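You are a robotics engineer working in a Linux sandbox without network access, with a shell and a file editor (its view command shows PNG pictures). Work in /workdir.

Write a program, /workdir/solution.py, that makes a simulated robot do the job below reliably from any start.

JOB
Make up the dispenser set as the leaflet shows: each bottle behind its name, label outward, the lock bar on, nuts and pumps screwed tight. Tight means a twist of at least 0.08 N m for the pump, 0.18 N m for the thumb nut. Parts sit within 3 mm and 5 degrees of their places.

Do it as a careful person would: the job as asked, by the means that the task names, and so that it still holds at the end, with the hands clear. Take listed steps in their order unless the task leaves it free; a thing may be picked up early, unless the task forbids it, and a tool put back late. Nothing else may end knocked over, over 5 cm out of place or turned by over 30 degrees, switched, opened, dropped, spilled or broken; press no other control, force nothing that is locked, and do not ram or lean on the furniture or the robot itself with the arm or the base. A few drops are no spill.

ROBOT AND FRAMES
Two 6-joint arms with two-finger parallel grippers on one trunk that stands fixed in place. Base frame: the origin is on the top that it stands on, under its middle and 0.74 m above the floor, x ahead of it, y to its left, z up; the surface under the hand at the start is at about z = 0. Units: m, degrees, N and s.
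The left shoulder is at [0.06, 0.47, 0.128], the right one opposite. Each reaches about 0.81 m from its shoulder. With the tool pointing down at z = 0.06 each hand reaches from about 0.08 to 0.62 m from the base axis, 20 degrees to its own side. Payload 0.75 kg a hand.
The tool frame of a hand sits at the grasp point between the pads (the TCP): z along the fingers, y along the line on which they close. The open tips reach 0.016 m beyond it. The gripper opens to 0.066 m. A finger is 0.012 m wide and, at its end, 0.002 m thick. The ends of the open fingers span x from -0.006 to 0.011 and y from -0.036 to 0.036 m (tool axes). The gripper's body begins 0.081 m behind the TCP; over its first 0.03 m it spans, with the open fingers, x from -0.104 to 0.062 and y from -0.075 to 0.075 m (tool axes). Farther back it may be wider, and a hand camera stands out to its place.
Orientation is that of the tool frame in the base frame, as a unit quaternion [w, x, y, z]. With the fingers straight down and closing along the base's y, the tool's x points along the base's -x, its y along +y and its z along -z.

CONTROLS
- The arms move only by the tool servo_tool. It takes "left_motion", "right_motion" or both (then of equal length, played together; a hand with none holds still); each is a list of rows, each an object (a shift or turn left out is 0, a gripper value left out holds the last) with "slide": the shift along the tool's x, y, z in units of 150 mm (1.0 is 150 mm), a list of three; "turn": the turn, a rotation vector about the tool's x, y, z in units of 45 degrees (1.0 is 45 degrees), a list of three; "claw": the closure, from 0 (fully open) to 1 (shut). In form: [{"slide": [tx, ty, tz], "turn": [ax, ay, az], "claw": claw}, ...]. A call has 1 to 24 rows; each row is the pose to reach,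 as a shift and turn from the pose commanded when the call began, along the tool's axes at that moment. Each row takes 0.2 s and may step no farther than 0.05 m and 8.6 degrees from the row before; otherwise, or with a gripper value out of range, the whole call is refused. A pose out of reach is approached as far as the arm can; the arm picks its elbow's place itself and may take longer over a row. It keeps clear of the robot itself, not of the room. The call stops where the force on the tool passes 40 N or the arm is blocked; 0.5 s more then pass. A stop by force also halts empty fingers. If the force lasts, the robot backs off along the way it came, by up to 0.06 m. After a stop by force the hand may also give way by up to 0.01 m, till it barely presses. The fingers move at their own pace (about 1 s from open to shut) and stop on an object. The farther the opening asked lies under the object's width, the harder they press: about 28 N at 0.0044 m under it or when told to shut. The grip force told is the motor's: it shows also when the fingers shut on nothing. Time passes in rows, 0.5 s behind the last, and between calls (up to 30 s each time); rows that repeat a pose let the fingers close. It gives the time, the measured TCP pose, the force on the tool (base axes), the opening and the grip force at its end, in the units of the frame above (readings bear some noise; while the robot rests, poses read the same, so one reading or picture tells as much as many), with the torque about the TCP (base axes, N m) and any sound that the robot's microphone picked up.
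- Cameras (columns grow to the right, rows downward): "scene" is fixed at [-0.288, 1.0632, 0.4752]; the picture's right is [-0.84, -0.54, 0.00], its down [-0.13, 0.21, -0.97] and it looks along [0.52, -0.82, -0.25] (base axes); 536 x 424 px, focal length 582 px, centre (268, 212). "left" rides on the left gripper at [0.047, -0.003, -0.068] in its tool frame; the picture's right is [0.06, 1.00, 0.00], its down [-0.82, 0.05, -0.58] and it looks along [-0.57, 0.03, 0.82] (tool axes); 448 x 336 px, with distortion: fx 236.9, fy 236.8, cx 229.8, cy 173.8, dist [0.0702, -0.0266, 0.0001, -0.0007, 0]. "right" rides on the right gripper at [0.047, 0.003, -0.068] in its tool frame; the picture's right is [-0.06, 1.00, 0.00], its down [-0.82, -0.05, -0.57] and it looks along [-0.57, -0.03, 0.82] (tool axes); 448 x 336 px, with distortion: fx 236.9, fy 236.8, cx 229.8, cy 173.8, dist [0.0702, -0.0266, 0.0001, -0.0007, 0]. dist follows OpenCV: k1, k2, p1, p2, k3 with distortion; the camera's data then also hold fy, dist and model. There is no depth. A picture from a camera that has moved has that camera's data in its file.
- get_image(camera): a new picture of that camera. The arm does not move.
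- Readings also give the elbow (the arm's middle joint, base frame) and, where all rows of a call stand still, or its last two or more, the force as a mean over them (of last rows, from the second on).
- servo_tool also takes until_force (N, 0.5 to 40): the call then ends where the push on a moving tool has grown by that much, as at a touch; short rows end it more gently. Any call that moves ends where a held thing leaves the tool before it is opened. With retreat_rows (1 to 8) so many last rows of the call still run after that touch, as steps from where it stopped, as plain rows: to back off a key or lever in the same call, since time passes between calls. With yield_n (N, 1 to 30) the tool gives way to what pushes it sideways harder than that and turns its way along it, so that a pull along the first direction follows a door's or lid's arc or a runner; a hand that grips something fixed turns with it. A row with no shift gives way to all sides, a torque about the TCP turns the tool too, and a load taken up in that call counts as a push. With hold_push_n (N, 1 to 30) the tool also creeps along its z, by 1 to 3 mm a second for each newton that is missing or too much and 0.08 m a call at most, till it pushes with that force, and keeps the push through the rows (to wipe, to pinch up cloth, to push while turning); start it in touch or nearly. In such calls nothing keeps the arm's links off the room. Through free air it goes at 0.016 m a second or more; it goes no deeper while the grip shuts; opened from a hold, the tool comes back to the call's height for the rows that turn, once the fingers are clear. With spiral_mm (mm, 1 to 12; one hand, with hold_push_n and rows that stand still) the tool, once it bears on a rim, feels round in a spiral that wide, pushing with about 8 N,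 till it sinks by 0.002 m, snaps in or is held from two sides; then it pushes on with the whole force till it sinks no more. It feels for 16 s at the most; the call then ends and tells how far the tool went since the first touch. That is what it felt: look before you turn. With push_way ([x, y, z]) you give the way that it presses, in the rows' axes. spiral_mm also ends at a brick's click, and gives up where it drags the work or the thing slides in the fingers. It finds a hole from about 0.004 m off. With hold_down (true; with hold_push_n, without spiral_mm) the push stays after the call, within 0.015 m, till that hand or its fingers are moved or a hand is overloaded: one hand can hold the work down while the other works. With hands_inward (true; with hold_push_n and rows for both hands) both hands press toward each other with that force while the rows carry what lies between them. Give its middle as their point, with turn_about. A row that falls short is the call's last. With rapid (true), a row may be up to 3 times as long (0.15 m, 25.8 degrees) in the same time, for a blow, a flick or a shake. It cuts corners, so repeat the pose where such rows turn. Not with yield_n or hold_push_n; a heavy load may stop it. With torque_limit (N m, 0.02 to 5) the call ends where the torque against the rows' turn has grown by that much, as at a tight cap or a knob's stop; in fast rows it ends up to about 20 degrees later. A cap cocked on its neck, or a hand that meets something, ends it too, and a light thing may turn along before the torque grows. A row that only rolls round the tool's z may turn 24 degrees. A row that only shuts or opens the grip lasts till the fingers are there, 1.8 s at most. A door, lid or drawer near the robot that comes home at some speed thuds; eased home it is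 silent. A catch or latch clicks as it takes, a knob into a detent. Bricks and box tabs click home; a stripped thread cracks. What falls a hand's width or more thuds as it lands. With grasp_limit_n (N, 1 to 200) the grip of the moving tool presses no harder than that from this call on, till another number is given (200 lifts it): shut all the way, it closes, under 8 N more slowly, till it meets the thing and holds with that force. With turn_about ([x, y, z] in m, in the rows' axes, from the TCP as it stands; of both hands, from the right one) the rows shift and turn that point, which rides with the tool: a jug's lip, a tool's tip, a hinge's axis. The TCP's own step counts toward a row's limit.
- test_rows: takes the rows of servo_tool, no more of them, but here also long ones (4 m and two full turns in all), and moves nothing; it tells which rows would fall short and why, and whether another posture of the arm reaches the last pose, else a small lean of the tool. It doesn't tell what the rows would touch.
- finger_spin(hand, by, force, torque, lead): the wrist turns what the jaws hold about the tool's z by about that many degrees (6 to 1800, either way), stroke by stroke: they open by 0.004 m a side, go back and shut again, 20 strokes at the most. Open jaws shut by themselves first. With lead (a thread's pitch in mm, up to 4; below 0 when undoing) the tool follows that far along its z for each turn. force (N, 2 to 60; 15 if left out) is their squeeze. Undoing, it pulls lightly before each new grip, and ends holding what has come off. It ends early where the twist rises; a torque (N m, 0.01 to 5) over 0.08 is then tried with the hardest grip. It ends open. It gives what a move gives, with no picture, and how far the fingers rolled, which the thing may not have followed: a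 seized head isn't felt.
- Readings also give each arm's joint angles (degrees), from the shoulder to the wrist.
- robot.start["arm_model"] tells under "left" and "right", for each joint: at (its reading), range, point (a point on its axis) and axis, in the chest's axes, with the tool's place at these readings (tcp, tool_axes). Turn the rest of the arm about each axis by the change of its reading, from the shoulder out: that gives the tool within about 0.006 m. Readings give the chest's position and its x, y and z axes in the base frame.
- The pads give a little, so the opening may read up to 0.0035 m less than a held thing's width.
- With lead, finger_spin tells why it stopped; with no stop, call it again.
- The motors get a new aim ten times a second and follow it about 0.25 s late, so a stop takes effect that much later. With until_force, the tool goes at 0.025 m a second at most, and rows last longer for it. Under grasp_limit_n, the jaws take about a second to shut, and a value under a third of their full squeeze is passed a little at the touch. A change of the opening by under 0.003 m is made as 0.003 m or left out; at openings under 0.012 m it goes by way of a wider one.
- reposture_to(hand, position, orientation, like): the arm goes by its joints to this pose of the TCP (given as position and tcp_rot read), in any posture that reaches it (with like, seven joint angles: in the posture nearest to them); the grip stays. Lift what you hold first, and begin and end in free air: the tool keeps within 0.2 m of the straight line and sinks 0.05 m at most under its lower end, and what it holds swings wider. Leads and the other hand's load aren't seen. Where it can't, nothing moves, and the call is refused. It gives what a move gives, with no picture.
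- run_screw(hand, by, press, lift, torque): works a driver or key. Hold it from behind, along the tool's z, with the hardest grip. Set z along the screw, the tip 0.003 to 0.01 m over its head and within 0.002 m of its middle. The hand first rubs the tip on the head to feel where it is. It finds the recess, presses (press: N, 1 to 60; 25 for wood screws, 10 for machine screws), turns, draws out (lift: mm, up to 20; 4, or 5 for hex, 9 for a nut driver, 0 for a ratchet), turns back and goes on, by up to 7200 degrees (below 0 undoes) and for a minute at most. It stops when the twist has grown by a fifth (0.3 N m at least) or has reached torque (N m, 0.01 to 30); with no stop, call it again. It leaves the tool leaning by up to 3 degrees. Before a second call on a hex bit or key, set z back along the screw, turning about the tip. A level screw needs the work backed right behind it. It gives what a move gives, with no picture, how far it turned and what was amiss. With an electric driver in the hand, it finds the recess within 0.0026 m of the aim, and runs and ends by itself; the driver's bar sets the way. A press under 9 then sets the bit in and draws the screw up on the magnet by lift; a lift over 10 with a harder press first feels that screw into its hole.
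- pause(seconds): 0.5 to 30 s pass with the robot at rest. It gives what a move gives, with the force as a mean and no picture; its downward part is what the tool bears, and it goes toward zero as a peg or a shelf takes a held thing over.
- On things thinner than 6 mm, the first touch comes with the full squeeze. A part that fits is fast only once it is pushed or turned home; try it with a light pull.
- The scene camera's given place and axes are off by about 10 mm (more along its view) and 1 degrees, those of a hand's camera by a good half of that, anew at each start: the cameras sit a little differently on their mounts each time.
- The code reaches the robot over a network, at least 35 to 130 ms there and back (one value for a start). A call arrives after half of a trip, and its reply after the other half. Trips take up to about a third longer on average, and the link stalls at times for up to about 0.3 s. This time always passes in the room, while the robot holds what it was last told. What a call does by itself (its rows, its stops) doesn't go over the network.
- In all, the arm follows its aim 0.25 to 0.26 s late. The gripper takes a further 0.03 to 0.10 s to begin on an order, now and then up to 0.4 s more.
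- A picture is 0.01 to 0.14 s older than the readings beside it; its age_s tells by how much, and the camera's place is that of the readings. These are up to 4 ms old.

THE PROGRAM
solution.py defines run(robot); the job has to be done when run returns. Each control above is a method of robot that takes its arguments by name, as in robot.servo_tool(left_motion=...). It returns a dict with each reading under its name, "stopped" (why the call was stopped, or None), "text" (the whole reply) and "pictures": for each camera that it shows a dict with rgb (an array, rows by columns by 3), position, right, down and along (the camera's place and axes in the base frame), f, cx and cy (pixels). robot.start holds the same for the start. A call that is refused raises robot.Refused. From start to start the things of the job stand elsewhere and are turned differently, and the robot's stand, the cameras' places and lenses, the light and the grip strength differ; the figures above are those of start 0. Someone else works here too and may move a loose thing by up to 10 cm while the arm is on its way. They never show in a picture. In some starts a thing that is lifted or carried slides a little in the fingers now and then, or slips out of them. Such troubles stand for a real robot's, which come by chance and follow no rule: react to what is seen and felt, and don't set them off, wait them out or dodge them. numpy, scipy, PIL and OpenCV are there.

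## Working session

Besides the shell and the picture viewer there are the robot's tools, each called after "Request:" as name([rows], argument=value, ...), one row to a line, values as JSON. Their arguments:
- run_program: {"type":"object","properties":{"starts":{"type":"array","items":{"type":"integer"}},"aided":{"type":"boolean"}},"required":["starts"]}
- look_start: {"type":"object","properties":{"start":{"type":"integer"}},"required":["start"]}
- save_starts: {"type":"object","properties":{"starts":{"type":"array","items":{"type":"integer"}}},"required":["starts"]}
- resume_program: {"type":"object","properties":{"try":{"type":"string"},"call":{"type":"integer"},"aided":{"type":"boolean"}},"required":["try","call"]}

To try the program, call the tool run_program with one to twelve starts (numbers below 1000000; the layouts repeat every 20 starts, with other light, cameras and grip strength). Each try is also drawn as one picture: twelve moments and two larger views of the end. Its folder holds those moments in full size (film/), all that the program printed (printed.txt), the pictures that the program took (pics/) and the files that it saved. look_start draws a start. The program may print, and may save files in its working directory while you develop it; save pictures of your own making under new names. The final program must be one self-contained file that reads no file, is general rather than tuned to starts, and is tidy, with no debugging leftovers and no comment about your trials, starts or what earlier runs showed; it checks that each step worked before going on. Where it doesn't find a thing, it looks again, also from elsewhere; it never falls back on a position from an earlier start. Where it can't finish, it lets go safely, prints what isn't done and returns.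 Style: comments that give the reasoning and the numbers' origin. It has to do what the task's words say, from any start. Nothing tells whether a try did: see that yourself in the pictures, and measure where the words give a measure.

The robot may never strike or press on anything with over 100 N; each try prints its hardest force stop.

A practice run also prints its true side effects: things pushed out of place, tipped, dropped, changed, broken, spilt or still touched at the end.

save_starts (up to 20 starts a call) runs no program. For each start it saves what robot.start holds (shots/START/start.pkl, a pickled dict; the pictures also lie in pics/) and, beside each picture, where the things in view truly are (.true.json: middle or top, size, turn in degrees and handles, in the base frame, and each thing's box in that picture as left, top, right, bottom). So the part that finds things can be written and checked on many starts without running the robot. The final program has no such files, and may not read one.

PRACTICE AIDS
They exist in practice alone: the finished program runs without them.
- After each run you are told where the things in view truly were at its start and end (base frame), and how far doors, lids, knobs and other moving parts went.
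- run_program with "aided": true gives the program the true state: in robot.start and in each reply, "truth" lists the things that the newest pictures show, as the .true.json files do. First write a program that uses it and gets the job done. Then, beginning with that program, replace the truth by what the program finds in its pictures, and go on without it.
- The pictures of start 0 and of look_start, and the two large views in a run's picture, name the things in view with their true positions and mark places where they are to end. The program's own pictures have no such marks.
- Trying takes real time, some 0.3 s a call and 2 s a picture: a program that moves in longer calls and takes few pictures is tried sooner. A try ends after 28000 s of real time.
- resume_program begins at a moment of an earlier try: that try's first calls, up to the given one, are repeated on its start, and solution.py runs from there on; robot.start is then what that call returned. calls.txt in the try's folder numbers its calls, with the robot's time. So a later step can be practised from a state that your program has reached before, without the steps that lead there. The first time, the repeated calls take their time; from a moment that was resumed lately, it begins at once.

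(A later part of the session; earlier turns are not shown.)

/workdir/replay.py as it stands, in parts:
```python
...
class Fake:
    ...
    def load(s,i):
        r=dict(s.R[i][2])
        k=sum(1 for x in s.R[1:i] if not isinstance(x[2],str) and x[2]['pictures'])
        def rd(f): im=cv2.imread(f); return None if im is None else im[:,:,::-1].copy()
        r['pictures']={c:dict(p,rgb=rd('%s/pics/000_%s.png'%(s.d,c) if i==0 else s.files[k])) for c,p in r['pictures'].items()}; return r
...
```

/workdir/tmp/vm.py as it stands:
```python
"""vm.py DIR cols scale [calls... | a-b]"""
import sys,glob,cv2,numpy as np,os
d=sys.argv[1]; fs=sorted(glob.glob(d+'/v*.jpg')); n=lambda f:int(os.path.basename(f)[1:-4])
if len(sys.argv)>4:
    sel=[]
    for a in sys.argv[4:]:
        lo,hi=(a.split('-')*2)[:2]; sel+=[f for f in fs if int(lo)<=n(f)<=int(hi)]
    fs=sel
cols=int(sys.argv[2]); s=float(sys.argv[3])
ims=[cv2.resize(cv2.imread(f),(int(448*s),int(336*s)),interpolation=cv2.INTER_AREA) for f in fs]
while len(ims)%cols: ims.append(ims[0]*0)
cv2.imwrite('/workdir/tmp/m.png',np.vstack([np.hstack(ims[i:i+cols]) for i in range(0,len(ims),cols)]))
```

View /workdir/runs/043_start9/film.png

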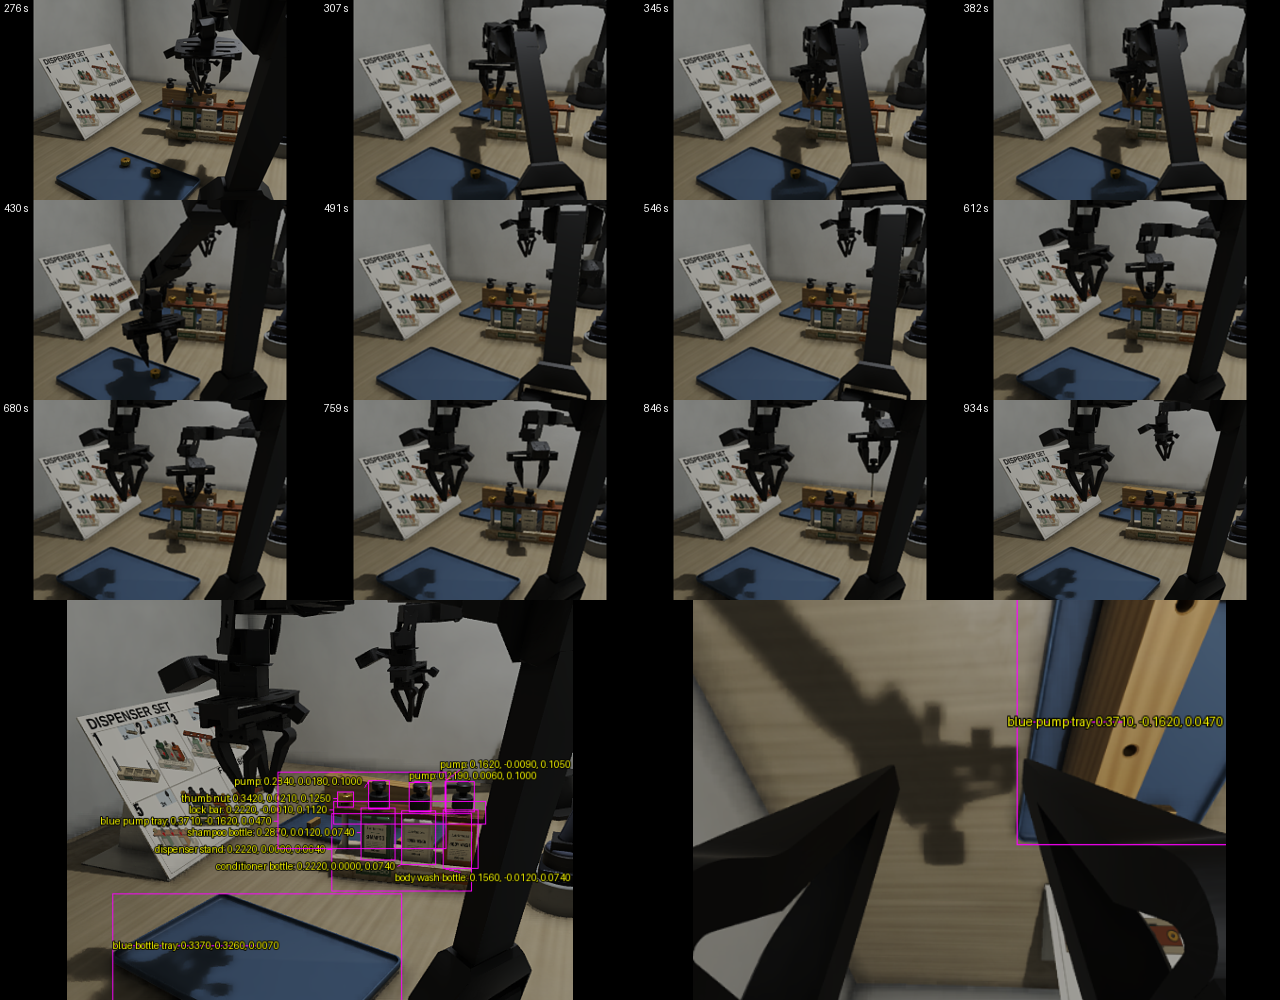

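```bash
cd /workdir && awk '$1>=556 && $1<=594' runs/043_start9/dev.txt | cut -c1-420 | grep -v "hold {"; python3 - <<'EOF'
import pickle
R=pickle.load(open('/workdir/runs/043_start9/log.pkl','rb'))['replies']
for i in (580,581,582,583,584,590,591,592,593):
    n,k,r=R[i-195]; print(i,n,r['right_position'],r['right_joint angles'],r['right_opening'],r['right_wrist_force'], r['time_s'])
print(R[592-195][1]['right_motion'][:4]); print(R[592-195][2]['text'][:1500])
EOF
```

```text
556 r go [155.3 -14.5 247.4] hd 119 lean 1 off [1.0 0.9 -9.8] [-1.1 0.1 -0.1] F [2.9 9.1 4.1] lag [0.1 -1.7 -0.7 0.0 0.4 0.3] mv [-0.1 -0.5 2.7 -0.2 -2.3 0.7] 
557 r go [155.3 -14.5 247.4] hd 119 lean 1 off [0.1 0.8 -2.2] [-0.7 0.1 -0.0] F [0.3 1.3 -1.8] lag [0.2 -2.1 -0.5 0.1 -0.2 -0.2] mv [0.1 -0.0 -1.5 0.1 1.1 0.0] 
558    r OK  pump r0.67 m0.68 n199 c0.00 s0 in hand [-0.9 -0.0 -21.1 -0.2 1.3 89.2]
558    r OK  stand r0.55 m0.57 n131 c0.00 s4 [220.1 -2.6 -0.1] yaw -170.3 tilt 0.6
558    r OK  lock bar r0.61 m0.65 n178 c0.00 s9 [219.6 -1.9 108.3] yaw -169.8 tilt 0.2
558 measure {'off': [[0.0, 0.2, 104.1]], 'turn': [0.6, -0.4, 0.0]}
559 r go [155.2 -14.1 196.3] hd 119 lean 1 off [0.2 -1.0 -2.1] [-0.2 -0.1 -0.1] F [2.0 8.6 2.6] lag [0.1 -1.6 -0.5 0.2 0.1 -0.4] mv [0.1 -2.2 13.5 -0.4 -11.8 -0.1] 
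560 r go [155.1 -13.9 171.3] hd 119 lean 1 off [0.1 -0.4 1.0] [0.2 -0.1 0.3] F [0.2 3.2 2.1] lag [0.1 -0.7 -0.1 0.2 0.0 -0.1] mv [-0.0 -0.1 4.3 0.1 -4.6 -0.5] 
561    r OK  pump r0.61 m0.62 n185 c0.00 s0 in hand [-1.0 -0.1 -21.1 -0.1 1.4 89.2]
561    r BAD stand r0.49 m0.51 n182 c0.00 s3 [218.8 -1.7 -0.6] yaw -169.9 tilt 0.8
561    r OK  lock bar r0.74 m0.76 n191 c0.00 s5 [218.6 -2.3 110.0] yaw -169.3 tilt 0.6
561 measure {'off': [[-1.1, -0.7, 29.8]], 'turn': [0.3, -0.3, -0.2]}
562 r go [155.0 -13.9 163.4] hd 119 lean 1 off [0.8 -1.2 -2.1] [-0.2 -0.0 0.0] F [1.4 8.4 0.1] lag [0.3 -1.6 -0.4 0.0 0.1 -0.2] mv [0.1 -0.4 2.7 -0.2 -2.4 -0.2] 
563 r go [155.0 -13.9 163.4] hd 119 lean 1 off [-0.7 -0.4 -0.4] [-0.1 0.1 -0.2] F [0.4 -3.6 -2.5] lag [0.2 -1.1 -1.1 0.1 0.1 0.1] mv [0.2 0.0 -0.4 0.1 0.3 0.3] 
564 r go [155.0 -13.8 155.4] hd 119 lean 1 off [-0.2 0.8 3.9] [0.4 0.0 0.2] F [-0.3 0.9 1.7] lag [0.1 -0.7 0.2 -0.1 -0.3 -0.3] mv [-0.1 -0.0 0.7 0.1 -1.2 -0.5] 
565    r OK  pump r0.61 m0.62 n184 c0.00 s0 in hand [-0.9 -0.1 -21.1 -0.1 1.4 89.2]
565    r OK  stand r0.52 m0.54 n189 c0.00 s6 [219.2 -1.6 -1.4] yaw -170.2 tilt 0.8
565    r OK  lock bar r0.73 m0.75 n185 c0.00 s5 [218.9 -2.2 108.2] yaw -169.7 tilt 0.7
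565 measure {'off': [[-0.5, -1.4, 18.2]], 'turn': [0.1, -0.2, 0.3]}
566 CALL servo_tool {'hold_push_n': 2, 'spiral_mm': 3} t 880.5 the right tool went since the first touch: [0.0026, -0.0008, 0.0001]
567    r OK  pump r0.59 m0.60 n181 c0.00 s2 in hand [-1.0 -0.2 -20.8 0.0 1.4 89.0]
567    r OK  stand r0.52 m0.53 n208 c0.00 s2 [219.3 -1.4 -0.7] yaw -170.0 tilt 0.5
567    r OK  lock bar r0.62 m0.64 n155 c0.00 s3 [219.0 -1.7 108.8] yaw -169.7 tilt 0.5
567 measure {'off': [[-3.7, 0.5, 6.0]], 'turn': [-0.3, -0.5, 2.6]}
568    r OK  pump r0.62 m0.63 n182 c0.00 s1 in hand [-1.0 -0.2 -20.8 0.2 1.5 88.9]
568    r OK  stand r0.53 m0.54 n213 c0.00 s1 [219.6 -1.9 -0.7] yaw -169.9 tilt 0.4
568    r OK  lock bar r0.62 m0.64 n156 c0.00 s2 [219.2 -2.0 108.8] yaw -169.6 tilt 0.4
568 measure {'off': [[-4.0, 0.6, 6.1]], 'turn': [-0.1, -0.6, 2.6]}
569 CALL reposture_to {'hand': 'right', 'position': [0.15298835880143452, -0.009660526920392626, 0.16055526615931603], 'orientation': [-0.016553889205060842, 0.8705244237963707, -0.48997809989372015, -0.04283290733446679], 'like': [76.81229620688809, 20.27590290807016, 0.0, 75.38037758199413, 4.205216518811524, 81.19579934355517, -45.016830092727666]} t 882.7 
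571 CALL test_rows {} t None every row is in reach
572 CALL test_rows {} t None every row is in reach
572 range {'low': -160.0, 'high': 160.0}
573 r go [158.8 -14.8 185.5] hd 122 lean 2 off [-0.4 -0.3 -3.6] [-0.5 0.2 -0.1] F [-0.2 0.3 -2.3] lag [0.1 -1.8 -1.1 -0.1 0.1 0.1] mv [-0.0 -0.2 -6.2 0.1 7.0 0.3] 
575    r BAD stand r0.50 m0.51 n163 c0.00 s3 [219.2 -3.2 -0.9] yaw -170.0 tilt 0.6
575    r OK  lock bar r0.81 m0.83 n172 c0.00 s2 [220.4 -2.6 109.4] yaw -169.5 tilt 0.4
575    r OK  pump r0.53 m0.58 n195 c0.00 s12 [157.3 -14.4 127.3] yaw -149.0 tilt 0.7
575 measure {'off': [[-1.5, -0.3, 6.8]], 'turn': [0.4, -0.6, 2.7]}
576 r go [156.5 -13.8 148.6] hd 121 lean 0 off [1.8 -0.0 1.8] [0.4 0.1 -0.2] F [0.8 0.6 1.9] lag [0.5 -0.4 -0.1 -0.2 0.1 0.4] mv [0.7 0.3 6.3 -2.0 -7.0 0.7] 
577 r go [156.5 -13.8 148.6] hd 121 lean 0 off [1.7 -0.2 1.5] [0.4 0.1 -0.2] F [0.7 -1.7 0.7] lag [0.5 -0.3 -0.6 -0.2 0.4 0.4] mv [0.0 -0.0 0.1 0.0 -0.1 0.0] 
578 r go [156.5 -13.8 148.6] hd 121 lean 0 off [1.1 -1.4 1.0] [-0.1 0.1 -0.3] F [-0.4 -4.7 -0.5] lag [0.6 -0.3 -1.0 -0.2 0.0 0.2] mv [0.1 0.1 -0.1 -0.1 0.5 0.2] 
579 r go [156.5 -13.8 148.6] hd 121 lean 0 off [-0.6 0.4 -0.4] [0.1 -0.0 0.2] F [0.2 -3.2 -0.1] lag [0.4 -0.4 -0.8 -0.2 0.0 -0.3] mv [0.3 0.2 -0.0 -0.1 -0.4 -0.3] 
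580 gripped {'opening': 0.0307, 'squeeze': 32.9}
581 CALL servo_tool {'torque_limit': 0.08} t 901.2 
581 stroke {'by': 179.794, 'torque': 0.08, 'opening': 0.0307}
583 r go [149.4 -11.6 184.3] hd -58 lean 1 off [-0.4 -0.4 -6.6] [-0.7 0.1 -0.0] F [0.0 1.3 -2.8] lag [0.3 -1.5 -1.5 -0.0 0.5 -0.4] mv [0.1 -0.1 -5.9 -0.0 6.7 0.0] 
585    r OK  stand r0.60 m0.62 n161 c0.00 s4 [218.5 -2.4 -0.4] yaw -170.0 tilt 0.9
585    r OK  lock bar r0.72 m0.78 n165 c0.00 s12 [218.7 -1.9 109.2] yaw -169.6 tilt 0.4
585    r BAD pump r0.31 m0.32 n215 c0.00 s3 [155.8 -13.4 125.2] yaw 30.9 tilt 0.5
585 measure {'off': [[-1.6, -0.4, 4.8]], 'turn': [0.9, 0.5, -177.1]}
586 r go [156.5 -13.8 146.5] hd 121 lean 0 off [-1.5 4.0 23.1] [3.5 -0.9 0.4] F [-0.3 2.7 19.1] lag [-0.2 1.3 0.6 0.2 0.4 -0.3] mv [-0.0 -2.4 6.2 -0.0 -7.9 -0.2] 
587 r go [156.5 -13.8 146.5] hd 121 lean 0 off [-1.4 4.1 23.0] [3.6 -0.9 0.4] F [-1.0 -0.1 23.2] lag [-0.2 2.1 0.6 0.2 0.8 0.1] mv [0.0 -0.1 0.1 -0.0 -0.2 0.0] 
588 r go [156.5 -13.8 146.5] hd 121 lean 0 off [-1.3 3.3 23.2] [3.3 -0.9 0.4] F [-1.4 -4.4 26.0] lag [-0.4 2.7 1.1 0.4 0.8 0.1] mv [-0.0 0.0 -0.1 -0.0 0.3 -0.0] 
589 r go [156.5 -13.8 146.5] hd 121 lean 0 off [-1.4 3.0 23.2] [3.2 -0.6 0.4] F [-2.3 -6.7 28.9] lag [-0.5 3.2 1.6 0.3 0.8 0.3] mv [-0.1 0.0 -0.1 0.3 0.2 -0.2] 
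590 r go [156.5 -13.8 146.5] hd 121 lean 0 off [-1.0 3.0 23.2] [3.2 -0.7 -0.0] F [-3.9 -5.3 33.3] lag [-0.6 3.7 2.1 0.2 0.8 0.2] mv [0.0 0.0 -0.0 -0.1 0.0 0.4] 
591 gripped {'opening': 0.0307, 'squeeze': 32.8}
592 CALL servo_tool {'torque_limit': 0.08} t 919.3 stops so far: 1, the hardest at 41 N | stopped in row 3 (right hand): the force on the tool passed its limit at 41 N (the readings are from after the stop); the commanded pose is now the measured one
592 stroke {'by': 0.9649, 'torque': -0.06, 'opening': 0.0403}
593 CALL reposture_to {'hand': 'right', 'position': [0.15578725652043085, -0.015638458304250757, 0.1483972935178403], 'orientation': [-0.00021590744239019408, 0.8603327229850167, -0.5093522577488127, -0.01969356928924048], 'like': [77.18508333491798, 21.267023724500657, 0.0, 76.05606140001827, 2.13474501376778, 81.99488788876779, -41.89107774185575]} t 920.1 stops so far: 1, the hardest at 41 N
594 twist {'by': 3.2573, 'torque': 0.09, 'opening': 0.0309}
580 servo_tool [0.1519, -0.0116, 0.1471] [77.8, 21.8, 0.0, 75.4, 1.9, 81.9, -42.9] 0.0307 [-0.3, -5.3, 0.9] 893.2
581 servo_tool [0.1524, -0.0121, 0.1454] [77.8, 21.9, 0.0, 75.5, 1.8, 81.8, 136.7] 0.0307 [1.4, -1.5, 5.3] 901.2
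582 servo_tool [0.1512, -0.0111, 0.1452] [78.0, 21.9, 0.0, 75.5, 1.9, 81.6, 136.7] 0.0458 [-0.1, -1.9, 0.7] 902.4
583 servo_tool [0.1507, -0.0115, 0.1766] [78.0, 21.9, 0.0, 69.6, 1.9, 88.3, 136.7] 0.0458 [0.0, 1.3, -2.8] 904.0
584 servo_tool [0.1496, -0.0105, 0.1808] [78.2, 21.8, 0.0, 68.9, 1.9, 89.0, -42.9] 0.046 [-0.1, -2.6, -2.7] 906.4
590 servo_tool [0.1505, -0.0092, 0.169] [78.0, 19.6, 0.0, 74.8, 2.0, 81.7, -42.9] 0.046 [-3.9, -5.3, 33.3] 912.7
591 servo_tool [0.1564, -0.0081, 0.169] [77.4, 19.6, 0.0, 74.7, 1.9, 81.2, -42.7] 0.0307 [0.3, 1.2, 37.3] 918.3
592 servo_tool [0.1549, -0.0084, 0.1699] [77.6, 19.5, 0.0, 74.7, 1.8, 81.3, -41.8] 0.0403 [0.0, 0.0, 0.5] 919.3
593 reposture_to [0.155, -0.0086, 0.1694] [77.6, 19.6, 0.0, 74.7, 1.9, 81.4, -41.8] 0.0309 [0.4, 3.4, 23.5] 920.1
[{'slide': [0, 0, np.float64(0.02)], 'turn': [0, 0, 0.0]}, {'slide': [0, 0, np.float64(0.02)], 'turn': [0, 0, 0.19047619047619047]}, {'slide': [0, 0, np.float64(0.02)], 'turn': [0, 0, 0.38095238095238093]}, {'slide': [0, 0, np.float64(0.02)], 'turn': [0, 0, 0.5714285714285714]}]
time_s: 919.3
left_position: [0.3241, 0.3143, 0.2349]
left_tcp_rot: [-0.009, 0.028, 0.999, -0.023]
left_wrist_force: [-0.3, 0.3, 0.2]
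left_wrist_torque: [0.02, -0.01, -0.01]
left_opening: 0.0403
left_finger_force: 0.1
left_joint angles: [28.7, -10.2, 0.0, 100.1, 2.8, 90.0, 25.5]
left_elbow: [0.0649, 0.467, 0.4339]
right_position: [0.1549, -0.0084, 0.1699]
right_tcp_rot: [-0.032, 0.862, -0.506, -0.028]
right_wrist_force: [0.0, 0.0, 0.5]
right_wrist_torque: [-0.02, 0.06, -0.06]
right_opening: 0.0403
right_finger_force: 0.1
right_joint angles: [77.6, 19.5, 0.0, 74.7, 1.8, 81.3, -41.8]
right_elbow: [0.0939, -0.3171, 0.391]
right joints allow a turn about the tool's z of: [210.0, -130.0]
chest position: [-0.0001, -0.0001, 0.1282]
chest axes: [[1.0, 0.0, 0.0], [0.0, 1.0, 0.0], [0.0, 0.0, 1.0]]
stops so far: 1, the hardest at 41 N
stopped in row 3 (right hand): the force on the tool passed its limit at 41 N (the readings are from after the stop); the commanded pose is now the measured one
```

```bash
cd /workdir && awk '$1>=316 && $1<=372' runs/043_start9/dev.txt | cut -c1-200 | grep -v -E "hold \{|twist|CALL|stroke|gripped" ; python3 tmp/vm.py runs/043_start9 3 0.5 318 339 357 372 575 585
```

```text
316 range {'low': -160.0, 'high': 160.0}
318    l OK  stand r0.68 m0.70 n331 c0.00 s7 [221.6 0.8 -3.5] yaw -169.6 tilt 0.3
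318    l OK  lock bar r0.78 m0.81 n124 c0.00 s2 [220.7 0.3 104.5] yaw -169.5 tilt 0.1
318    l OK  thumb nut r0.61 m0.69 n112 c0.00 s16 [100.2 -21.7 121.5] yaw -78.9 tilt 0.1
318 measure {'off': [[1.0, -0.2, 8.0]], 'turn': [0.3, 0.1, 0.8]}
319 l go [100.3 -23.5 145.4] hd 79 lean 0 off [-3.5 -0.0 -4.3] [0.5 -0.0 -0.2] F [0.7 -9.6 1.4] lag [-0.4 -2.0 -0.2 0.3 -0.0 -0.5] mv [-0.4 -0.6 3.2 1.8 -2.1 -0.5] 
320 l go [100.3 -23.5 145.4] hd 79 lean 0 off [-2.0 0.2 -0.7] [0.3 0.1 -0.2] F [-0.6 -2.4 -1.7] lag [-0.4 -1.9 -0.8 0.2 -0.1 -0.4] mv [-0.2 -0.3 -0.3 0.1 0.3 -0.3] 
321 l go [100.3 -23.5 145.4] hd 79 lean 0 off [0.2 0.7 -0.9] [-0.2 0.1 0.1] F [1.0 -9.5 1.7] lag [-0.2 -1.6 -0.7 -0.1 0.4 0.0] mv [-0.3 -0.4 0.7 0.1 -0.8 -0.0] 
326    l OK  stand r0.52 m0.54 n264 c0.00 s7 [220.4 0.5 -0.7] yaw -169.7 tilt 0.7
326    l BAD lock bar r0.40 m0.42 n132 c0.00 s5 [219.7 -1.2 107.6] yaw -169.7 tilt 0.6
326    l OK  thumb nut r0.56 m0.71 n121 c0.00 s23 [99.0 -20.2 124.8] yaw -37.2 tilt 0.2
326 measure {'off': [[1.3, -1.7, 8.2]], 'turn': [0.4, -0.2, 42.6]}
327 l go [99.7 -22.2 145.7] hd 80 lean 0 off [1.7 0.0 2.2] [-0.0 -0.1 -0.2] F [-0.2 4.1 -2.6] lag [0.1 -0.9 -0.8 0.2 -0.1 0.6] mv [-0.1 0.2 -0.6 -0.1 1.1 0.2] 
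328 l go [99.7 -22.2 145.7] hd 80 lean 0 off [1.3 0.5 0.2] [0.2 0.0 0.1] F [0.6 0.6 -0.6] lag [0.2 -1.2 -0.1 0.2 -0.3 0.5] mv [-0.0 0.1 0.3 0.1 -0.2 0.3] 
329 l go [99.7 -22.2 145.7] hd 80 lean 0 off [0.7 -0.3 -1.4] [-0.2 0.2 0.3] F [0.7 -7.6 1.2] lag [0.3 -1.4 -0.5 -0.0 0.3 0.2] mv [0.0 -0.1 0.4 0.2 -0.7 0.1] 
334    l OK  stand r0.54 m0.57 n318 c0.00 s11 [222.1 -1.3 -1.4] yaw -169.7 tilt 0.8
334    l BAD lock bar r0.42 m0.44 n132 c0.00 s8 [220.8 -3.2 107.4] yaw -169.8 tilt 0.7
334    l OK  thumb nut r0.71 m0.74 n126 c0.00 s7 [99.8 -22.0 123.3] yaw 3.2 tilt 0.2
334 measure {'off': [[1.7, -2.6, 8.3]], 'turn': [0.7, -0.7, 83.1]}
339    l OK  stand r0.59 m0.61 n315 c0.00 s8 [221.7 -1.7 -0.0] yaw -169.8 tilt 0.8
339    l BAD lock bar r0.45 m0.50 n138 c0.00 s14 [220.2 -2.8 108.8] yaw -169.9 tilt 0.5
339    l OK  thumb nut r0.72 m0.75 n127 c0.00 s4 [99.4 -21.7 124.1] yaw 44.5 tilt 0.8
339 measure {'off': [[1.8, -3.3, 7.8]], 'turn': [1.0, -1.4, 124.3]}
340 l go [99.0 -20.9 145.3] hd 80 lean 0 off [-0.7 -0.5 4.2] [-0.4 0.0 -0.2] F [-1.2 8.4 -1.3] lag [-0.1 -0.6 -0.8 -0.1 0.1 0.6] mv [-0.0 1.0 -2.6 0.0 2.4 0.2] 
341 l go [99.0 -20.9 145.3] hd 80 lean 0 off [-0.5 -0.6 1.9] [-0.2 -0.1 0.3] F [-0.3 2.3 1.7] lag [-0.1 -0.6 0.1 -0.0 -0.1 0.2] mv [0.0 0.2 0.1 -0.1 -0.1 0.6] 
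346    l OK  stand r0.60 m0.67 n276 c0.00 s15 [221.3 -1.6 2.6] yaw -169.7 tilt 1.1
346    l BAD lock bar r0.38 m0.43 n142 c0.00 s14 [219.6 -2.6 111.8] yaw -169.7 tilt 0.7
346    l OK  thumb nut r0.68 m0.71 n128 c0.00 s6 [98.7 -21.1 123.8] yaw 84.8 tilt 1.3
346 measure {'off': [[1.6, -4.3, 6.1]], 'turn': [0.8, -2.9, 164.6]}
347 l go [99.0 -20.0 143.5] hd 80 lean 0 off [0.7 0.0 1.5] [-0.1 -0.1 0.4] F [-0.1 8.6 -1.9] lag [0.0 -0.5 -0.7 0.1 0.0 -0.0] mv [-0.1 0.8 -2.2 -0.2 1.8 1.0] 
352    l OK  stand r0.52 m0.58 n260 c0.00 s15 [221.4 -1.7 2.1] yaw -169.5 tilt 1.1
352    l BAD lock bar r0.33 m0.34 n141 c0.00 s1 [220.3 -3.8 110.2] yaw -169.3 tilt 0.9
352    l OK  thumb nut r0.62 m0.65 n124 c0.00 s5 [99.3 -20.4 121.7] yaw 125.0 tilt 1.5
352 measure {'off': [[1.3, -5.5, 4.5]], 'turn': [0.4, 3.2, -155.5]}
357    l OK  stand r0.63 m0.65 n258 c0.00 s7 [221.3 -1.6 2.5] yaw -169.6 tilt 0.8
357    l BAD lock bar r0.35 m0.36 n139 c0.00 s0 [220.2 -3.1 110.8] yaw -169.4 tilt 0.6
357    l OK  thumb nut r0.68 m0.71 n127 c0.00 s7 [98.9 -18.5 119.9] yaw 166.1 tilt 2.3
357 measure {'off': [[0.9, -6.3, 2.6]], 'turn': [1.7, 2.8, -114.2]}
358 l go [99.3 -18.1 140.1] hd 80 lean 0 off [0.1 0.0 -0.2] [-0.2 0.1 0.0] F [-0.5 8.4 -1.1] lag [0.1 -0.4 -1.0 -0.1 0.4 0.2] mv [-0.1 0.7 -1.7 -0.2 1.7 0.9] 
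370 screwed {'total': 2216.1475}
371 l go [99.6 -16.8 173.8] hd 139 lean 3 off [-0.2 1.3 -0.7] [0.5 0.2 -0.1] F [0.9 3.8 -1.5] lag [0.1 -1.3 -0.8 -0.1 -0.1 0.0] mv [-0.0 -0.1 -6.4 0.1 7.0 -0.1] 
372    l OK  stand r0.53 m0.61 n43 c0.00 s13 [223.2 1.6 -0.3] yaw -169.6 tilt 0.6
372    l BAD lock bar r0.34 m0.44 n160 c0.00 s25 [222.0 2.4 107.2] yaw -169.6 tilt 0.2
372    l BAD thumb nut r0.49 m0.68 n97 c0.00 s29 [99.7 -19.0 117.3] yaw -135.1 tilt 2.3
372 measure {'off': [[0.8, -6.3, 2.4]], 'turn': [2.6, 1.3, -55.3]}
```

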